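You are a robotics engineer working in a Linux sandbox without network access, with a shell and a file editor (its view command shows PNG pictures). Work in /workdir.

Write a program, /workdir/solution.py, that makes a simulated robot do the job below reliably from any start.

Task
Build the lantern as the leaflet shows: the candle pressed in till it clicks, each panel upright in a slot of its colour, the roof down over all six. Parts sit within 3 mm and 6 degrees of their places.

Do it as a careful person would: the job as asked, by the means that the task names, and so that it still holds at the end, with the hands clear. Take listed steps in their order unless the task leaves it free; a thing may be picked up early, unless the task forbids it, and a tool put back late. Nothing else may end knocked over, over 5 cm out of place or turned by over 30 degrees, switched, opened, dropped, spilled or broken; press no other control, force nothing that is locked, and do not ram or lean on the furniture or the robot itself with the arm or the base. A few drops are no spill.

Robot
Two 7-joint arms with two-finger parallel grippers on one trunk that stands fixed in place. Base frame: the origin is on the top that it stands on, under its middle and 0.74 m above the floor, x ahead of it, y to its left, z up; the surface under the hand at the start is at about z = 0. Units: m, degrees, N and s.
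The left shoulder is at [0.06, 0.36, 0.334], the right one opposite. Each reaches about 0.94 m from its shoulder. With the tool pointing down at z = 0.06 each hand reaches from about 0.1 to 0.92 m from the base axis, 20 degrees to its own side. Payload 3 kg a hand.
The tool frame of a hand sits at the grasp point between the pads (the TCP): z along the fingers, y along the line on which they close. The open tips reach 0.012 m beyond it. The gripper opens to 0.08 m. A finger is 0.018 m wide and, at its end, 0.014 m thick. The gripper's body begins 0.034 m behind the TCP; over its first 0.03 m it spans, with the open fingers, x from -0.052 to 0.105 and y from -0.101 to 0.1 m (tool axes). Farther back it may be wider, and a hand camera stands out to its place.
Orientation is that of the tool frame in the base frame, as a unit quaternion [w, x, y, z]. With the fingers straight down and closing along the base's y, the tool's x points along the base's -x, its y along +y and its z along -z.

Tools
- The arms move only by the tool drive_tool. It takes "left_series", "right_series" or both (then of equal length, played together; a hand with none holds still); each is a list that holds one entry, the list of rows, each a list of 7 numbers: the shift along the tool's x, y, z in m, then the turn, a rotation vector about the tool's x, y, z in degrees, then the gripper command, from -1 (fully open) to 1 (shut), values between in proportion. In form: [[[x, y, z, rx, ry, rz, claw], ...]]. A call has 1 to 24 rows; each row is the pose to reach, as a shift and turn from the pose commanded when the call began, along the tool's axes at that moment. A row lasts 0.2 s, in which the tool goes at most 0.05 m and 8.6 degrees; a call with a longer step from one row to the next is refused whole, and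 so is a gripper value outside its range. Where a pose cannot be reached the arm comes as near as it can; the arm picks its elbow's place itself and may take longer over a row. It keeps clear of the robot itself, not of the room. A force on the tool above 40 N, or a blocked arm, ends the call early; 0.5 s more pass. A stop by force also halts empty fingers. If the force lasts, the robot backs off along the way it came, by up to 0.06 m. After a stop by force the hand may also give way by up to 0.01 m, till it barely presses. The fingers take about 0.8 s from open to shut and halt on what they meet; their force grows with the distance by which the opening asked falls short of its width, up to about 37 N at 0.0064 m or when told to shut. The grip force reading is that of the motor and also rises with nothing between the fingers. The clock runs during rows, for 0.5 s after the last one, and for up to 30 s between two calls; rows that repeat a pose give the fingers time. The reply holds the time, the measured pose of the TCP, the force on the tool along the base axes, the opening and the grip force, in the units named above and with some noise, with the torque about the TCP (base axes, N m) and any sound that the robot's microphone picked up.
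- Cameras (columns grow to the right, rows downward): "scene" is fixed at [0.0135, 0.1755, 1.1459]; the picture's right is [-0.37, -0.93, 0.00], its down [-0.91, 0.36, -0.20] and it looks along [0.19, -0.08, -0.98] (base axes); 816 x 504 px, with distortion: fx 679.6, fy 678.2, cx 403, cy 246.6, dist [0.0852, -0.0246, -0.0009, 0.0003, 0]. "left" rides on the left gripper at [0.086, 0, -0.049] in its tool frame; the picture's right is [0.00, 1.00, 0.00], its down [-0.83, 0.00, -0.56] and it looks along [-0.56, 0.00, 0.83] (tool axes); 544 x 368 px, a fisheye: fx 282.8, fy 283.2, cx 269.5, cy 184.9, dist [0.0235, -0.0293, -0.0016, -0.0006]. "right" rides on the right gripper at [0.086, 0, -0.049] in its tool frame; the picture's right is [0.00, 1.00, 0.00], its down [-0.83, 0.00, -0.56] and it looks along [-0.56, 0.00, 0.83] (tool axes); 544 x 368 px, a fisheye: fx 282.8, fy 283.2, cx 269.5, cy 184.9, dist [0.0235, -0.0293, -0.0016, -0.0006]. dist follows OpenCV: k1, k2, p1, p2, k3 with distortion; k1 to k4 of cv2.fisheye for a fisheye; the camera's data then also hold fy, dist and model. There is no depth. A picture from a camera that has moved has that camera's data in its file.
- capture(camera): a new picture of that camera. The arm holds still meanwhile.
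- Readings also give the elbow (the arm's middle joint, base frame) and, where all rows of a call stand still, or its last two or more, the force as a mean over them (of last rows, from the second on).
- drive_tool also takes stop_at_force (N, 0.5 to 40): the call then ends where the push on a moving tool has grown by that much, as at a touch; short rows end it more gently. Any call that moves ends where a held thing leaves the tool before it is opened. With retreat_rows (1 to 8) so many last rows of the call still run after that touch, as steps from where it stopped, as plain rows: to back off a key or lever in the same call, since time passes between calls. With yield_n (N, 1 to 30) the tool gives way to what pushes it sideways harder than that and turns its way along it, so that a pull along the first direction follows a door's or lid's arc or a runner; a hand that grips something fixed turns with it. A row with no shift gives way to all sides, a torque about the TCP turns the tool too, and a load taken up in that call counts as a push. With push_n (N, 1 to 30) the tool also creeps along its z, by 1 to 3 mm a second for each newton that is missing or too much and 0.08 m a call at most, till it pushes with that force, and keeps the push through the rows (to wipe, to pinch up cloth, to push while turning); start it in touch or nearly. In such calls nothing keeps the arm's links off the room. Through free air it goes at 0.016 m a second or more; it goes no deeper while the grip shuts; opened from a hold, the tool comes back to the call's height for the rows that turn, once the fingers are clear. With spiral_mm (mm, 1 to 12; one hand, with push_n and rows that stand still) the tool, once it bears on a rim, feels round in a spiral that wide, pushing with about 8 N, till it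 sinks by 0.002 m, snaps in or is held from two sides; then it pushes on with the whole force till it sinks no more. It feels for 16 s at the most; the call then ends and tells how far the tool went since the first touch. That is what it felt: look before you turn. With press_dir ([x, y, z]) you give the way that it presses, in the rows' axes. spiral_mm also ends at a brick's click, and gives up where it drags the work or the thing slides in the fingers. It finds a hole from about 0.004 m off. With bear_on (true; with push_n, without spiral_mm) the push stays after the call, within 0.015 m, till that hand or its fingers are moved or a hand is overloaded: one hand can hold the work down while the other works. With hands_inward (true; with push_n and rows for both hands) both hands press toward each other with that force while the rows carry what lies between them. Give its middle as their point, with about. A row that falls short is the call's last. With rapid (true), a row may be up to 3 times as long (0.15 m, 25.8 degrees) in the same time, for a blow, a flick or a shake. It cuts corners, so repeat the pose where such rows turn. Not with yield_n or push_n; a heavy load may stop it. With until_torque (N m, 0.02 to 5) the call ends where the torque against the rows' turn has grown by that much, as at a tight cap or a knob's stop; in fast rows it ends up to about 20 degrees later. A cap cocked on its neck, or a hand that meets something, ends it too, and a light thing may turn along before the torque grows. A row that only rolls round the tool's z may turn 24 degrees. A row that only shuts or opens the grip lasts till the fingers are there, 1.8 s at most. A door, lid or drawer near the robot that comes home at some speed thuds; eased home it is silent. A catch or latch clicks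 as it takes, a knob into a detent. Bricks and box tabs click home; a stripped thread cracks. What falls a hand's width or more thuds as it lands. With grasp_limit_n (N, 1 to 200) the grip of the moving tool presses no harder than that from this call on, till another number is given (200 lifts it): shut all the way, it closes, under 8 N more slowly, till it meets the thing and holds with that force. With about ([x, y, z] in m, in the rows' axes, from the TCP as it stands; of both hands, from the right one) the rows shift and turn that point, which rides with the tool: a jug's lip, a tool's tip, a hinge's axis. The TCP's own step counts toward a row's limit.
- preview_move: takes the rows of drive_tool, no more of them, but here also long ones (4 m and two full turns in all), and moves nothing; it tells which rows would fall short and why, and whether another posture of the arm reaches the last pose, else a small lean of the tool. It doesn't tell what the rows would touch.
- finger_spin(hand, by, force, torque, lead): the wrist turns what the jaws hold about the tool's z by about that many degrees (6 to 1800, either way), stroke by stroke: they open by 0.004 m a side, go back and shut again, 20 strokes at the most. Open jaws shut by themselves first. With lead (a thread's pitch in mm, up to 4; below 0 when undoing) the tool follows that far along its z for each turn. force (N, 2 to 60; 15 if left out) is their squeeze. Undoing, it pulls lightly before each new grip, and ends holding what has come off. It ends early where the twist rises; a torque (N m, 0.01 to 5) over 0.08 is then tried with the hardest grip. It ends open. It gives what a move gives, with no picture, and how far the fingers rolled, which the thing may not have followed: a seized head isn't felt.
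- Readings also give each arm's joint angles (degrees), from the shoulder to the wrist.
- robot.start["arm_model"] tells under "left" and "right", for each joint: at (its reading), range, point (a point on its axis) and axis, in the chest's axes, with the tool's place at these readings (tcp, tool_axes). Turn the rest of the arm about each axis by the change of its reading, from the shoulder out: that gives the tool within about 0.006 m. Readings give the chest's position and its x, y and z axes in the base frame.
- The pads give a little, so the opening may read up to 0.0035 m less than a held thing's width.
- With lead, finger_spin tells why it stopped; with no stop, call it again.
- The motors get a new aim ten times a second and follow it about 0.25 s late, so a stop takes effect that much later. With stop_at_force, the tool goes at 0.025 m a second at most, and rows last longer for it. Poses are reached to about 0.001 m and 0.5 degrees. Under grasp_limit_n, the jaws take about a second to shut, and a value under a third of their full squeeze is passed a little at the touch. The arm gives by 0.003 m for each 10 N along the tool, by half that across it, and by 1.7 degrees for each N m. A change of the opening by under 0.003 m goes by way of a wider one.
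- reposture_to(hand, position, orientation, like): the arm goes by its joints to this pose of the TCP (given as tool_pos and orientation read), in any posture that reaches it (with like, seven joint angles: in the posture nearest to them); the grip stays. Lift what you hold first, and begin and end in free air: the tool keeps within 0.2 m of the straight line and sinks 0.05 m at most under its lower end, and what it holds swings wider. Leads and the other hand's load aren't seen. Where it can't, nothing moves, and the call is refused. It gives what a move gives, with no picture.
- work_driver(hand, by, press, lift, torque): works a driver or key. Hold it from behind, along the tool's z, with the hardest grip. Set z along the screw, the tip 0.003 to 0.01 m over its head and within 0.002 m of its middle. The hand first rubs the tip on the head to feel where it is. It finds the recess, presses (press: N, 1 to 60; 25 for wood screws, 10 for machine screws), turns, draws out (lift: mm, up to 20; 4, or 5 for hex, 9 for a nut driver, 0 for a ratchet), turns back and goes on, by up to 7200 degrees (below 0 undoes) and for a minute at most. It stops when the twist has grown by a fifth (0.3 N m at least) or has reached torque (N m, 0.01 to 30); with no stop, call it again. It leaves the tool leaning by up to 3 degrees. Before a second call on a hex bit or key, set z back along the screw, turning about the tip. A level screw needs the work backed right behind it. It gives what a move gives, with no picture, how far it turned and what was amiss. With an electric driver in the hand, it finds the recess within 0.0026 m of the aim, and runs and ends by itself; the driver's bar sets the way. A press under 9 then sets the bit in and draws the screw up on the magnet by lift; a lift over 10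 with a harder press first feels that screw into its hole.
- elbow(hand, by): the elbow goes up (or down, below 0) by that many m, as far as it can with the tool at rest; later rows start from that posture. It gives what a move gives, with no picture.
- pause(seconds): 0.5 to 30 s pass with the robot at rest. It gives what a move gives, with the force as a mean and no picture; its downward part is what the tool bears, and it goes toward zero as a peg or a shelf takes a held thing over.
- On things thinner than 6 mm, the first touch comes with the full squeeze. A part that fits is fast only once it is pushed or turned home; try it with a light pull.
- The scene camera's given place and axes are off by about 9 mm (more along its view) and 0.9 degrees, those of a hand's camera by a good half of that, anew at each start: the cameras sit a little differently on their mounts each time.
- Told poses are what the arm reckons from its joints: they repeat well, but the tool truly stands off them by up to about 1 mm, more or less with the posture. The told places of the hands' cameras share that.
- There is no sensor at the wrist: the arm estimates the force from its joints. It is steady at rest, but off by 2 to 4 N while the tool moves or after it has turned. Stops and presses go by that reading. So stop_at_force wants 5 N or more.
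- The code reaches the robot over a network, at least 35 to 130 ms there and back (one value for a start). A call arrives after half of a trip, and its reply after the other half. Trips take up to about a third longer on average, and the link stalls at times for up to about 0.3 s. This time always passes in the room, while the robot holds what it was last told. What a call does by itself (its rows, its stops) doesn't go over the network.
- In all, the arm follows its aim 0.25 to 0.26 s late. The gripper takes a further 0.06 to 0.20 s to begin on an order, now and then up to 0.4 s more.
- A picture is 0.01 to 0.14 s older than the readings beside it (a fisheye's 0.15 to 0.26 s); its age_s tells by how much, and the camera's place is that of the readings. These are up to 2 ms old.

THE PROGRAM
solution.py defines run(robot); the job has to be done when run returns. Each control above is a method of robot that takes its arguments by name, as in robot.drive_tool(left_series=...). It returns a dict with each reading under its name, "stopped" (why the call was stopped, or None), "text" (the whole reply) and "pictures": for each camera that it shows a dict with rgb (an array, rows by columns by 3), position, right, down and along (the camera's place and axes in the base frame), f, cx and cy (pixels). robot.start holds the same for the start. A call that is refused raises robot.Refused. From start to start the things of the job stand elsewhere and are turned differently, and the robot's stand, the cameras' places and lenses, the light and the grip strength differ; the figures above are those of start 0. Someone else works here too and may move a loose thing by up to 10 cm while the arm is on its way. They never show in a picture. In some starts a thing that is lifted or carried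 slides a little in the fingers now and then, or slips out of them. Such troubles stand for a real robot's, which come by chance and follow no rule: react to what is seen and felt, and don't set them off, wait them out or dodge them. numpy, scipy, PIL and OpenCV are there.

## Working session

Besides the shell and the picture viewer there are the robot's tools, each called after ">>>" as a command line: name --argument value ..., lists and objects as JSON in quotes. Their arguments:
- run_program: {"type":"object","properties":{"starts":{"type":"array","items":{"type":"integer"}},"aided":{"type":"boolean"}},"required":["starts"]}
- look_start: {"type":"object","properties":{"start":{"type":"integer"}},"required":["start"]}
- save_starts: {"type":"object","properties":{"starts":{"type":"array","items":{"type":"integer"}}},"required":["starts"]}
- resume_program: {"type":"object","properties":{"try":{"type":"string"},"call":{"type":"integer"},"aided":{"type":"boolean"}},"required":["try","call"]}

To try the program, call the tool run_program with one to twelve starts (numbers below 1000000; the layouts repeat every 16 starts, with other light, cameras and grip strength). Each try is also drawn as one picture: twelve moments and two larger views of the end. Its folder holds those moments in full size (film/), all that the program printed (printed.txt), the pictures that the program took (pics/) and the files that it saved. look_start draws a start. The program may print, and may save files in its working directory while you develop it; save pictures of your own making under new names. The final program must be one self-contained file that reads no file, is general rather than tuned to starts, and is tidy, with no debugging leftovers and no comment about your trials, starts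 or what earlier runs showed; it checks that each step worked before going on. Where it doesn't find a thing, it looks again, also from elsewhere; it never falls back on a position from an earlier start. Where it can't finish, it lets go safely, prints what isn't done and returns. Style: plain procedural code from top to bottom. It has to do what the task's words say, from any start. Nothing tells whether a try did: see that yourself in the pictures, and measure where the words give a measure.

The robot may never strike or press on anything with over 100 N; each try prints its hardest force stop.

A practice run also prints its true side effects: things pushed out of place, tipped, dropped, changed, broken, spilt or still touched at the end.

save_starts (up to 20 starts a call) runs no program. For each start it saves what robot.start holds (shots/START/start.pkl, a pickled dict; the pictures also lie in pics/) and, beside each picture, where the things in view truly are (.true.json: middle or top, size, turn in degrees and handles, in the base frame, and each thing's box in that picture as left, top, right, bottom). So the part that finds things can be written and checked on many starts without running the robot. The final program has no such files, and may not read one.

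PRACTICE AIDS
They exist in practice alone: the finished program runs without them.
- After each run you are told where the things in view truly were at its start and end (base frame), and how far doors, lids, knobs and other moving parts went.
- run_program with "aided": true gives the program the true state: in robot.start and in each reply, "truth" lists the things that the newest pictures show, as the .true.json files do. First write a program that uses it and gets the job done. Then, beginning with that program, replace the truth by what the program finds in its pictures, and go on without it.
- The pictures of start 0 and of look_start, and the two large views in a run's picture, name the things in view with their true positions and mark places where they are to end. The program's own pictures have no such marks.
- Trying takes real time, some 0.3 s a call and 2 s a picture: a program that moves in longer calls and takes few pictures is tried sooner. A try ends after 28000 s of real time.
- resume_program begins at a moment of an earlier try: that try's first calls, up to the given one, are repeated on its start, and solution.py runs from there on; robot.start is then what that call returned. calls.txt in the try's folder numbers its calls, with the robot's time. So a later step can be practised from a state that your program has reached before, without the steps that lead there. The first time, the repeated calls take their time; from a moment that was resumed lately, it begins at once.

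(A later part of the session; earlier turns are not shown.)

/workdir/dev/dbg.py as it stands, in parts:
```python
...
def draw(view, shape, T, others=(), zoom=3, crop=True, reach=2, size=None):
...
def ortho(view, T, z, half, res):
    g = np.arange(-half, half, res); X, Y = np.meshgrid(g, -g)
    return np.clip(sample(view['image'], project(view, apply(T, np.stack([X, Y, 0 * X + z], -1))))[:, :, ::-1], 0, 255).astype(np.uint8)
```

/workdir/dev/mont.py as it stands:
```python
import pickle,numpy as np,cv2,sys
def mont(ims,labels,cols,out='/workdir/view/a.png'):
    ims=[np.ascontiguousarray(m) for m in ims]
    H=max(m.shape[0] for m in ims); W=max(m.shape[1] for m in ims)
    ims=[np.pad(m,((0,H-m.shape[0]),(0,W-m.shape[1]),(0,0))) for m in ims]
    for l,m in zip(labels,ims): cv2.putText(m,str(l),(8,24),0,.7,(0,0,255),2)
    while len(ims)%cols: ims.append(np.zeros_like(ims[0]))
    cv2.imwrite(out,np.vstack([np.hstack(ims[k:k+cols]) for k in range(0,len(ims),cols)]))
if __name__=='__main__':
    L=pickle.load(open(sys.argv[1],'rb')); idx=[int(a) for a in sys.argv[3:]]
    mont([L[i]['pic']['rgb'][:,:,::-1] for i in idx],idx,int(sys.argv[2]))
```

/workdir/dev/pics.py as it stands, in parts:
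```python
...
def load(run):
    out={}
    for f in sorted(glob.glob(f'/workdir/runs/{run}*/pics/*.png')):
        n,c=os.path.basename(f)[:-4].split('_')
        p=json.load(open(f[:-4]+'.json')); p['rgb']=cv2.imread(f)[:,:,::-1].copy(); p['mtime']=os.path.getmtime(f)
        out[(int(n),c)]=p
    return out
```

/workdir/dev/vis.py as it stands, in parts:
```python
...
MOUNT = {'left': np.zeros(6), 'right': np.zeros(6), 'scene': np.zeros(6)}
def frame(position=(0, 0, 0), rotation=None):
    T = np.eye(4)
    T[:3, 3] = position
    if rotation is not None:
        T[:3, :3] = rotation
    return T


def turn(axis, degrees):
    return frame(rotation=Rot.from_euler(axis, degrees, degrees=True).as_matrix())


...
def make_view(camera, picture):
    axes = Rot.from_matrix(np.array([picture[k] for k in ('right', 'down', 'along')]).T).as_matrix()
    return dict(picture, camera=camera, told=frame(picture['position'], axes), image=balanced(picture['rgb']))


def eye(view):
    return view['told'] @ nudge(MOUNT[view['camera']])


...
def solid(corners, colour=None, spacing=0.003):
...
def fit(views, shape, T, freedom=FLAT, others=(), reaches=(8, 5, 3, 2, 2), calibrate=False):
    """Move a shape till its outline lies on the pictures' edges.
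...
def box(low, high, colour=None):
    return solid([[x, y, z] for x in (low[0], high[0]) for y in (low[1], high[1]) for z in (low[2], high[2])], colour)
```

View /workdir/view/a.png

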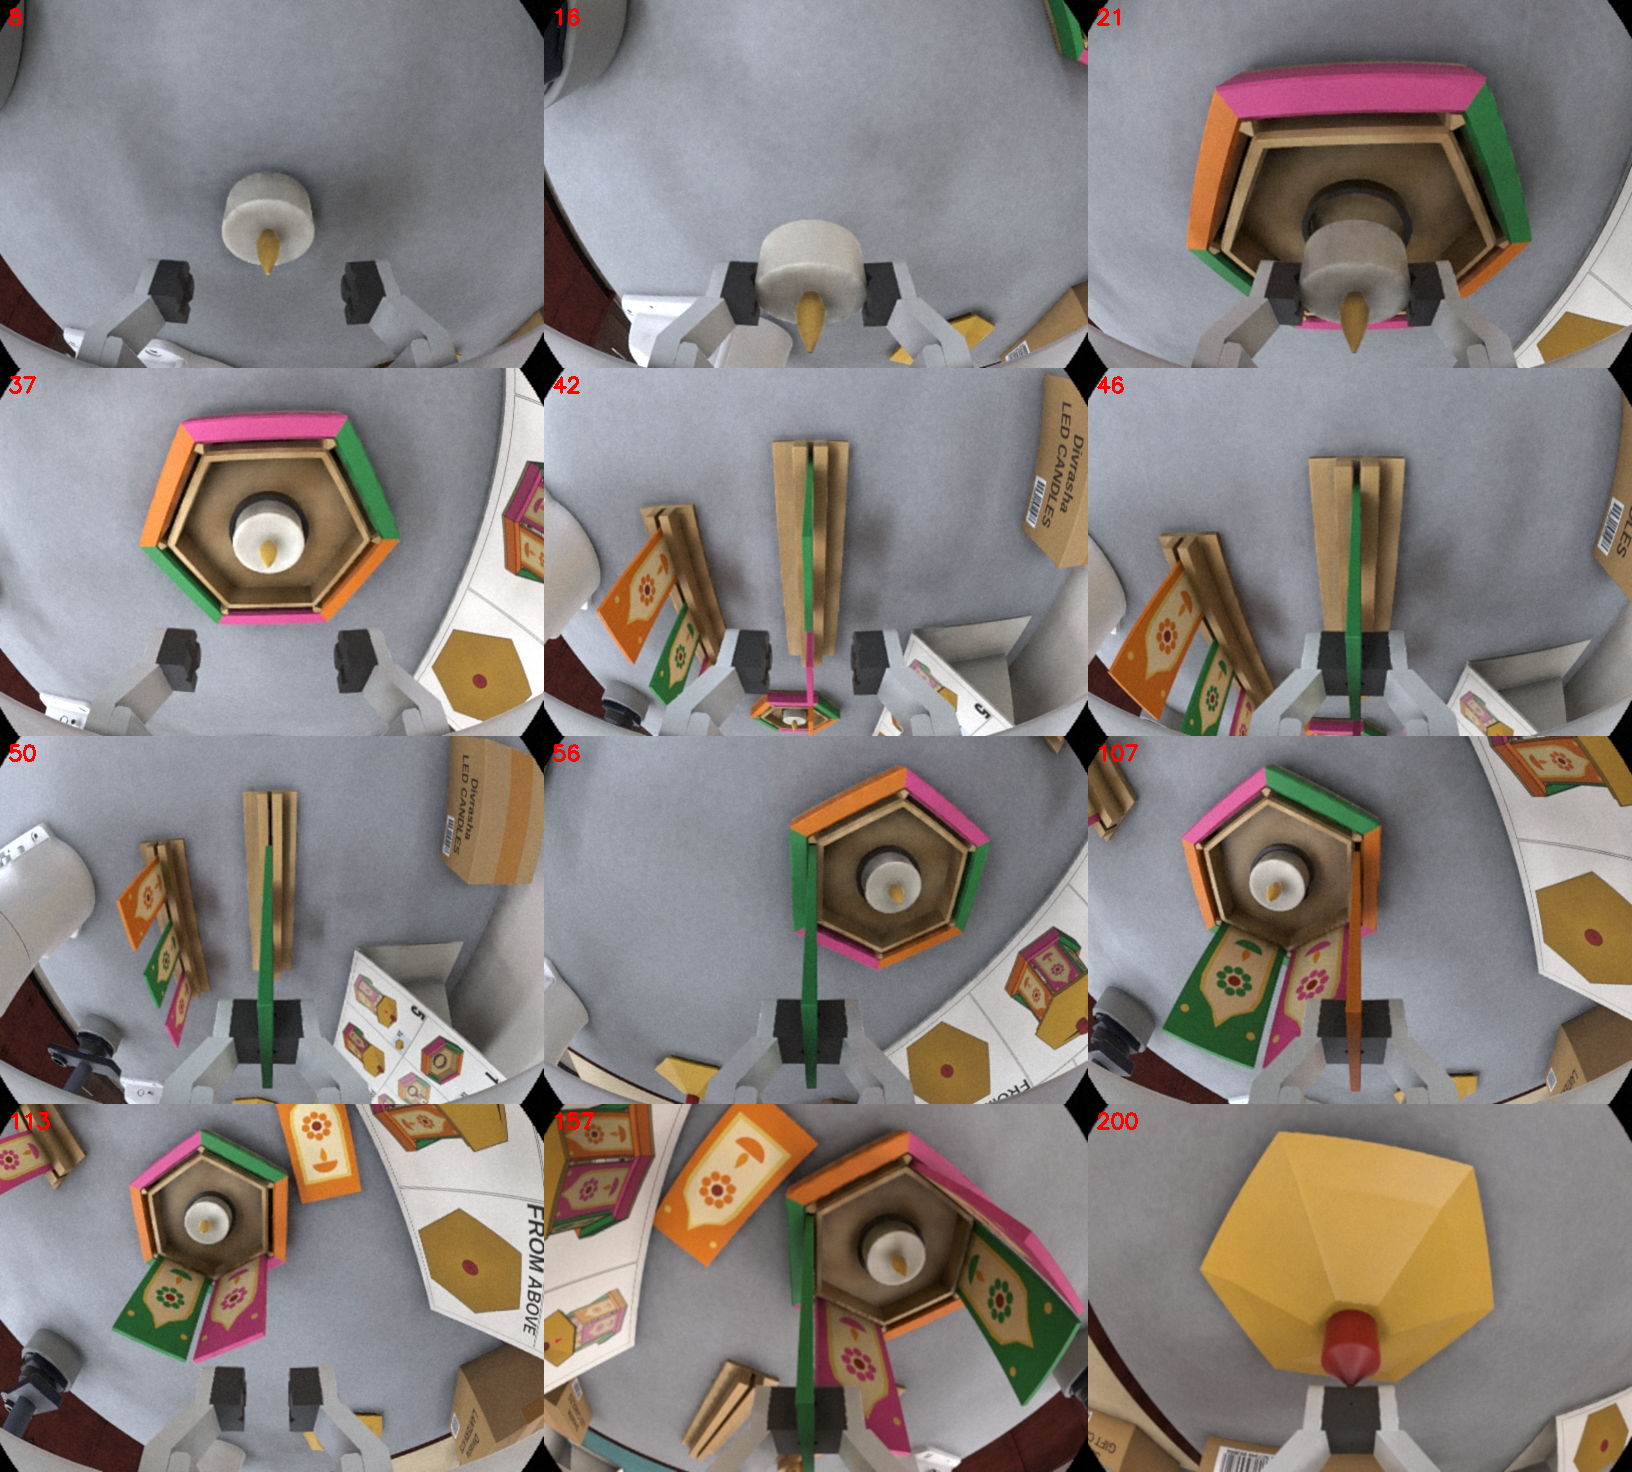

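```bash
cd /workdir/dev; cat > g4.py <<'E'
from dbg import *
L=pickle.load(open('../runs/005_start0/log.pkl','rb'))
V=[make_view(l['cam'],l['pic']) for l in L]
M,Ts=pickle.load(open('cal005.pkl','rb')); MOUNT.update(M)
def side(v,c,half,res,zc):
    e=eye(v)[:3,3]; d=np.array(c)-e; d[2]=0; d/=np.linalg.norm(d)
    T=frame([c[0],c[1],zc],np.array([np.cross(d,[0,0,1]),[0,0,1],-d]).T)
    im=ortho(v,T,0,half,res); n=im.shape[0]//2
    for k in range(-int(half*1e2),int(half*1e2)+1):
        x=int((k*1e-2+half)/res); l=10 if k%5==0 else 4
        cv2.line(im,(x,n-l),(x,n+l),(0,255,255),1); cv2.line(im,(n-l,x),(n+l,x),(0,255,255),1)
    print(e.round(2)); return im
leaf=[solid([[x,y,z] for y in (-.21,.21) for x,z in ((0,0),(0.003,0),(0.134,0.265),(0.137,0.265))],'white',0.01)]
T=frame([0.603,0.053,0])@turn('z',3)@frame([-0.0965,0,0])
hold=[box([-.125,-.028,0],[.125,.028,.006],'wood'),box([-.125,-.0122,.006],[.125,.0122,.023],'wood')]
TH,sh,sd=fit([V[4],V[5]],hold,frame([0.376,0.34,0])@turn('z',-89)); print(TH[:3,3],sh)
ims=[side(V[2],[0,0,0],0.15,0.0006,0.1),side(V[25],[0,0,0],0.15,0.0006,0.1),side(V[3],[0.06,0.36,0],0.25,0.001,0.2),draw(V[4],leaf,T,size=500),draw(V[29],leaf,T,size=500),draw(V[37],hold,fit([V[37]],hold,TH)[0],size=500)]
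mont(ims,range(6),3)
E
python3 g4.py
```

```text
[ 3.73455775e-01  3.37929380e-01 -6.90106500e-08] 0.4486345903771131
[ 0.37 -0.28  0.37]
[ 0.16 -0.11  0.17]
[ 0.37 -0.28  0.28]
```

View /workdir/view/a.png

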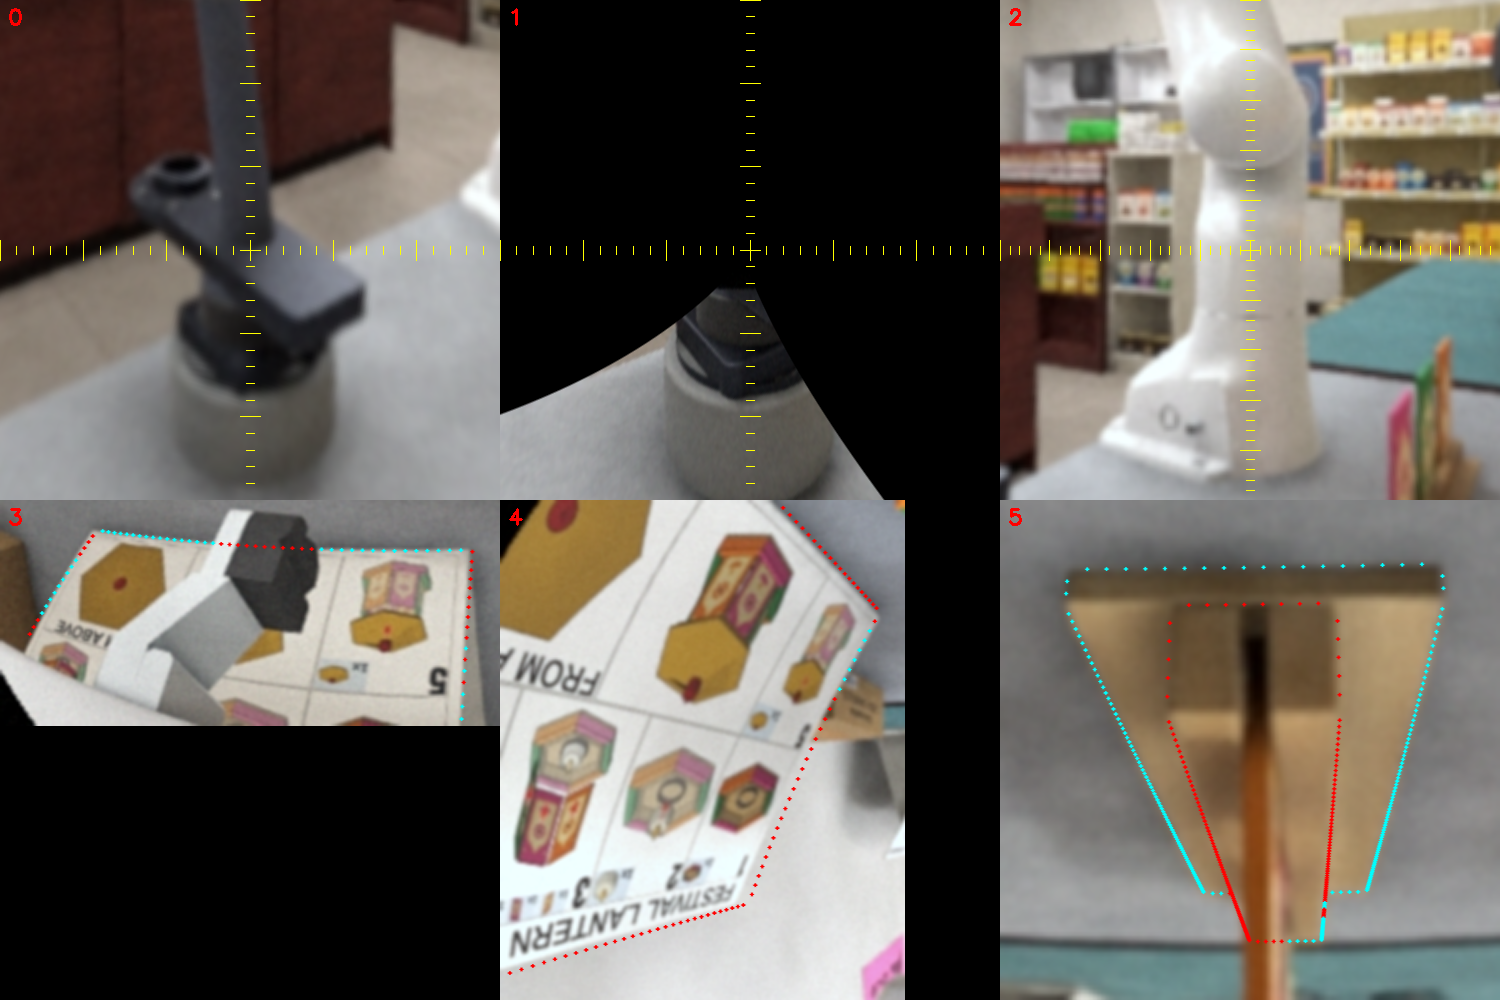

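```bash
cd /workdir; ls; ls dev runs; cat dev/vis.py; cat dev/kin.py
```

```text
dev
pics
plotlay.py
runs
shots
solution.py
start0
truth16.txt
view
dev:
cal005.pkl
dbg.py
e1.py
e2.py
e3.py
e4.py
g1.py
g2.py
g3.py
g4.py
kin.py
mont.py
pics.py
reach.py
vis.py
xlib.py

runs:
002_start0
003_start0
004_start0
005_start0
006_start0
import cv2
import numpy as np
from scipy.spatial import ConvexHull
from scipy.spatial.transform import Rotation as Rot

MOUNT = {'left': np.zeros(6), 'right': np.zeros(6), 'scene': np.zeros(6)}


def frame(position=(0, 0, 0), rotation=None):
    T = np.eye(4)
    T[:3, 3] = position
    if rotation is not None:
        T[:3, :3] = rotation
    return T


def turn(axis, degrees):
    return frame(rotation=Rot.from_euler(axis, degrees, degrees=True).as_matrix())


def nudge(step):
    return frame(step[:3], Rot.from_rotvec(step[3:]).as_matrix())


def apply(T, points):
    return np.asarray(points) @ T[:3, :3].T + T[:3, 3]


def yaw_of(T):
    return np.degrees(np.arctan2(T[1, 0], T[0, 0]))


def balanced(rgb):
    image = cv2.GaussianBlur(np.asarray(rgb, np.float32), (0, 0), 0.6)
    pixels = image[::4, ::4].reshape(-1, 3)
    pixels = pixels[(pixels.min(1) > 45) & (pixels.max(1) < 235)]
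    gain = np.ones(3, np.float32)
    for spread in (0.3, 0.15, 0.1):
        p = pixels * gain
        grey = p[np.ptp(p, axis=1) < spread * p.max(1)]
        if len(grey) > 100:
            gain /= np.median(grey / grey.mean(1, keepdims=True), axis=0)
    return image * gain


def make_view(camera, picture):
    axes = Rot.from_matrix(np.array([picture[k] for k in ('right', 'down', 'along')]).T).as_matrix()
    return dict(picture, camera=camera, told=frame(picture['position'], axes), image=balanced(picture['rgb']))


def eye(view):
    return view['told'] @ nudge(MOUNT[view['camera']])


def lens(view, p):
    k = view['dist']
    if view['model'] == 'fisheye':
        r = np.hypot(p[..., 0], p[..., 1]) + 1e-9
        a = np.arctan2(r, p[..., 2])
        b = np.minimum(a, 1.2) ** 2
        s = a * (1 + b * (k[0] + b * (k[1] + b * (k[2] + b * k[3])))) / r
        x, y = p[..., 0] * s, p[..., 1] * s
    else:
        z = np.maximum(p[..., 2], 1e-3)
        x, y = p[..., 0] / z, p[..., 1] / z
        b = np.minimum(x * x + y * y, 1.5)
        s = 1 + b * (k[0] + b * (k[1] + b * k[4]))
        x, y = x * s + 2 * k[2] * x * y + k[3] * (b + 2 * x * x), y * s + k[2] * (b + 2 * y * y) + 2 * k[3] * x * y
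    return np.stack([view['cx'] + view['f'] * x, view['cy'] + view['fy'] * y], -1)


def project(view, points):
    return lens(view, apply(np.linalg.inv(eye(view)), points))


def sample(image, uv):
    uv = np.ascontiguousarray(uv, np.float32)
    return cv2.remap(image, uv[..., 0], uv[..., 1], cv2.INTER_LINEAR)


# hue middle, hue half width, least and most saturation
PAINT = {'pink': (328, 22, 0.38, 1.0), 'green': (135, 35, 0.33, 1.0), 'orange': (26, 11, 0.66, 1.0),
         'yellow': (43, 9, 0.55, 1.0), 'red': (0, 12, 0.5, 1.0), 'wood': (35, 12, 0.22, 0.62)}


def likeness(rgb, colour):
    hsv = cv2.cvtColor(np.asarray(rgb, np.float32).reshape(1, -1, 3), cv2.COLOR_RGB2HSV).reshape(rgb.shape)
    hue, sat, val = hsv[..., 0], hsv[..., 1], hsv[..., 2]
    ramp = lambda x: np.clip(0.5 + x, 0, 1)
    if colour == 'white':
        return ramp((0.3 - sat) / 0.1) * ramp((val - 70) / 20)
    if colour == 'dark':
        return ramp((85 - val) / 20) * ramp((0.45 - sat) / 0.1)
    middle, width, least, most = PAINT[colour]
    off = np.abs((hue - middle + 180) % 360 - 180)
    return ramp((width - off) / 6) * ramp((sat - least) / 0.1) * ramp((most + 0.05 * (most == 1) - sat) / 0.1) * ramp((val - 35) / 20)


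def solid(corners, colour=None, spacing=0.003):
    corners = np.array(corners, float)
    hull = ConvexHull(corners)
    planes = hull.equations
    points, along, left, right = [], [], [], []
    for f, (simplex, neighbours) in enumerate(zip(hull.simplices, hull.neighbors)):
        for k, g in enumerate(neighbours):
            if g > f and planes[f, :3] @ planes[g, :3] < 0.9999:
                a, b = corners[np.delete(simplex, k)]
                n = max(1, int(np.linalg.norm(b - a) / spacing))
                for t in (np.arange(n) + 1) / (n + 1):
                    points.append(a + t * (b - a))
                    along.append((b - a) / np.linalg.norm(b - a))
                    left.append(planes[f, :3])
                    right.append(planes[g, :3])
    return dict(colour=colour, corners=corners, planes=np.unique(planes.round(7), axis=0), points=np.array(points),
                along=np.array(along), left=np.array(left), right=np.array(right))


def hidden(points, origin, things, skin=0.0003):
    out = np.zeros(len(points), bool)
    for shape, T in things:
        inverse = np.linalg.inv(T)
        p, o = apply(inverse, points), apply(inverse, origin)
        for part in shape:
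            n, d = part['planes'][:, :3], part['planes'][:, 3] + skin
            a, b = p @ n.T + d, o @ n.T + d
            t = a / np.where(a == b, 1e-12, a - b)
            enter = np.where(a > 0, np.where(b > 0, 2, t), 0).max(1)
            leave = np.where((a <= 0) & (b > 0), t, 1).min(1)
            out |= enter < leave
    return out


def in_picture(view, uv, border=3):
    h, w = view['image'].shape[:2]
    ok = (uv[..., 0] > border) & (uv[..., 0] < w - 1 - border) & (uv[..., 1] > border) & (uv[..., 1] < h - 1 - border)
    if view['model'] == 'fisheye':
        ok &= np.hypot(uv[..., 0] - view['cx'], uv[..., 1] - view['cy']) < 1.02 * view['f']
    return ok


def outline(view, shape, T, others=()):
    """The points on the outline of a shape's coloured solids that this view sees, with their outward normals in the picture."""
    to_camera = np.linalg.inv(eye(view)) @ T
    origin = np.linalg.inv(to_camera)[:3, 3]
    points, along, outward, colours = [], [], [], []
    for part in shape:
        if part['colour']:
            ray = origin - part['points']
            rim = ((ray * part['left']).sum(1) > 0) != ((ray * part['right']).sum(1) > 0)
            points.append(part['points'][rim])
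            along.append(part['along'][rim])
            outward.append((part['left'] + part['right'])[rim])
            colours += [part['colour']] * rim.sum()
    points, along, outward, colours = np.vstack(points), np.vstack(along), np.vstack(outward), np.array(colours)
    uv, ahead, aside = (lens(view, apply(to_camera, p)) for p in (points, points + 1e-4 * along, points + 1e-4 * outward))
    normal = (ahead - uv)[:, ::-1] * [1, -1]
    normal *= (np.sign(((aside - uv) * normal).sum(1)) / (np.linalg.norm(normal, axis=1) + 1e-12))[:, None]
    seen = in_picture(view, uv) & ~hidden(apply(T, points), eye(view)[:3, 3], [(shape, T), *others])
    return points[seen], uv[seen], normal[seen], colours[seen]


def find_edges(view, uv, normal, colours, reach):
    """How far along each normal the picture's edge lies (pixels), and whether there is one."""
    s = np.arange(-reach - 2, reach + 2.01, 0.5)
    line = uv[:, None] + s[None, :, None] * normal[:, None]
    side = normal[:, None, ::-1] * [1, -1]
    rgb = sum(sample(view['image'], line + k * side) for k in (-1, 0, 1)) / 3
    slope = np.linalg.norm(rgb[:, 5:-3] - rgb[:, 3:-5], axis=2)
    like = np.zeros(rgb.shape[:2])
    for colour in set(colours):
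        like[colours == colour] = likeness(rgb[colours == colour], colour)
    inner, outer = like[:, :-8], like[:, 8:]
    step = rgb[:, :-8].sum(2) - rgb[:, 8:].sum(2)
    white = (colours == 'white')[:, None]
    match = np.where(white, inner * (step > 0), inner * (1.1 - outer))
    s = s[4:-4]
    peak = np.zeros(slope.shape, bool)
    peak[:, 1:-1] = (slope[:, 1:-1] >= slope[:, :-2]) & (slope[:, 1:-1] > slope[:, 2:])
    score = peak * match * np.minimum(slope, 25) * np.exp(-(s / reach) ** 2)
    k = score.argmax(1).clip(1, len(s) - 2)
    i = np.arange(len(k))
    a, b, c = slope[i, k - 1], slope[i, k], slope[i, k + 1]
    shift = s[k] + 0.25 * (a - c) / np.minimum(a - 2 * b + c, -1e-6)
    found = peak[i, k] & (match[i, k] > 0.3) & (b > 6)
    return np.where(found, shift, 0), found


FLAT = np.array([0.05, 0.05, 1e-5, 1e-5, 1e-5, 1.0])


def fit(views, shape, T, freedom=FLAT, others=(), reaches=(8, 5, 3, 2, 2), calibrate=False):
    """Move a shape till its outline lies on the pictures' edges.

    Returns its pose, the share of the outline that was met, and the pose's uncertainty along the shape's own axes."""
    cameras = sorted({v['camera'] for v in views}) if calibrate else []
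    spread = np.concatenate([freedom] + [[0.005] * 3 + [0.01] * 3] * len(cameras))
    x = np.concatenate([np.zeros(6)] + [MOUNT[c] for c in cameras])
    share, normal_matrix = 0.0, np.diag(spread ** -2.0)
    for reach in reaches:
        terms, total = [], 0
        for view in views:
            points, uv, normal, colours = outline(view, shape, T @ nudge(x[:6]), others)
            total += len(points)
            if len(points):
                shift, found = find_edges(view, uv, normal, colours, reach)
                terms.append((view, points[found], (uv + shift[:, None] * normal)[found], normal[found]))
        if not terms:
            break

        def misfit(x):
            mount = {**MOUNT, **{c: x[6 + 6 * k:12 + 6 * k] for k, c in enumerate(cameras)}}
            return np.concatenate([((lens(v, apply(np.linalg.inv(v['told'] @ nudge(mount[v['camera']])) @ T @ nudge(x[:6]), p)) - uv) * n).sum(1)
                                   for v, p, uv, n in terms])

        error = misfit(x)
        J = np.stack([(misfit(x + 1e-5 * e) - error) / 1e-5 for e in np.eye(len(x))], 1)
        step = np.zeros(len(x))
        for scale in np.geomspace(reach, max(0.5, reach / 5), 5):
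            weight = 1 / (1 + ((error + J @ step) / scale) ** 2) ** 2
            normal_matrix = J.T @ (weight[:, None] * J) + np.diag(spread ** -2.0)
            step = -np.linalg.solve(normal_matrix, J.T @ (weight * error) + x / spread ** 2)
        x = x + step
        share = (np.abs(error + J @ step) < 1.0).sum() / max(total, 1)
        for k, c in enumerate(cameras):
            MOUNT[c] = x[6 + 6 * k:12 + 6 * k]
    return T @ nudge(x[:6]), share, np.sqrt(np.diag(np.linalg.inv(normal_matrix)))[:6]


def ring(radius, z, sides):
    a = np.arange(sides) * 2 * np.pi / sides
    return [[radius * np.cos(t), radius * np.sin(t), z] for t in a]


def hexagon(apothem, z):
    return ring(apothem / np.cos(np.pi / 6), z, 6)


def wall(k, profile, colour):
    """One mitred side of a hexagonal wall, from its (apothem, height) profile."""
    return solid([hexagon(a, z)[j % 6] for a, z in profile for j in (k, k + 1)], colour)


def box(low, high, colour=None):
    return solid([[x, y, z] for x in (low[0], high[0]) for y in (low[1], high[1]) for z in (low[2], high[2])], colour)
import numpy as np
from scipy.spatial.transform import Rotation as Rot
ARM = {}
def load_arms(start):
    for h in ('left','right'):
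        m = start['arm_model'][h]
        ax = np.array(m['axis']); ax /= np.linalg.norm(ax,axis=1)[:,None]
        c = np.array(start['chest position'])
        ARM[h] = dict(at=np.radians(m['at']), lim=np.radians(m['range']), pt=np.array(m['point'])+c, ax=ax, tcp=np.array(m['tcp'])+c,
                      R=Rot.from_matrix(np.array(m['tool_axes']).T).as_matrix())
def skew(a): return np.array([[0,-a[2],a[1]],[a[2],0,-a[0]],[-a[1],a[0],0]])
def fk(h,q):
    a=ARM[h]; q=np.atleast_2d(q); n=len(q)
    R=np.tile(np.eye(3),(n,1,1)); t=np.zeros((n,3)); P=np.zeros((n,7,3)); A=np.zeros((n,7,3))
    for j in range(7):
        P[:,j]=R@a['pt'][j]+t; A[:,j]=R@a['ax'][j]
        d=(q[:,j]-a['at'][j])[:,None,None]; K=skew(a['ax'][j])
        R=R@(np.eye(3)+np.sin(d)*K+(1-np.cos(d))*(K@K))
        t=P[:,j]-R@a['pt'][j]
    return R@a['tcp']+t, R@a['R'], P, A
def ik(h,p,R,q,its=40,margin=np.radians(3)):
    a=ARM[h]; q=np.array(q,float).reshape(-1,7)
    for _ in range(its):
        pp,RR,P,A=fk(h,q)
        e=np.concatenate([p-pp,0.3*Rot.from_matrix(R@RR.transpose(0,2,1)).as_rotvec()],1)
        J=np.concatenate([np.cross(A,pp[:,None]-P),0.3*A],2).transpose(0,2,1)
        for k in range(2):
            dq=(J.transpose(0,2,1)@np.linalg.solve(J@J.transpose(0,2,1)+1e-4*np.eye(6),e[...,None]))[...,0]
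            if k==0:
                blk=((q+dq<a['lim'][:,0]+margin)&(q<=a['lim'][:,0]+margin+1e-9))|((q+dq>a['lim'][:,1]-margin)&(q>=a['lim'][:,1]-margin-1e-9))
                J=J*(~blk)[:,None,:]
        dq*=np.minimum(1,0.35/np.abs(dq).max(1).clip(1e-9))[:,None]
        q=np.clip(q+dq,a['lim'][:,0]+margin,a['lim'][:,1]-margin)
    return q,np.linalg.norm(e,axis=1)<5e-4
def down(yaw, tilt=0.0, roll=0.0):
    return Rot.from_euler('z', yaw, degrees=True).as_matrix() @ np.diag([-1., 1, -1]) @ Rot.from_euler('yx', [tilt, roll], degrees=True).as_matrix()
```

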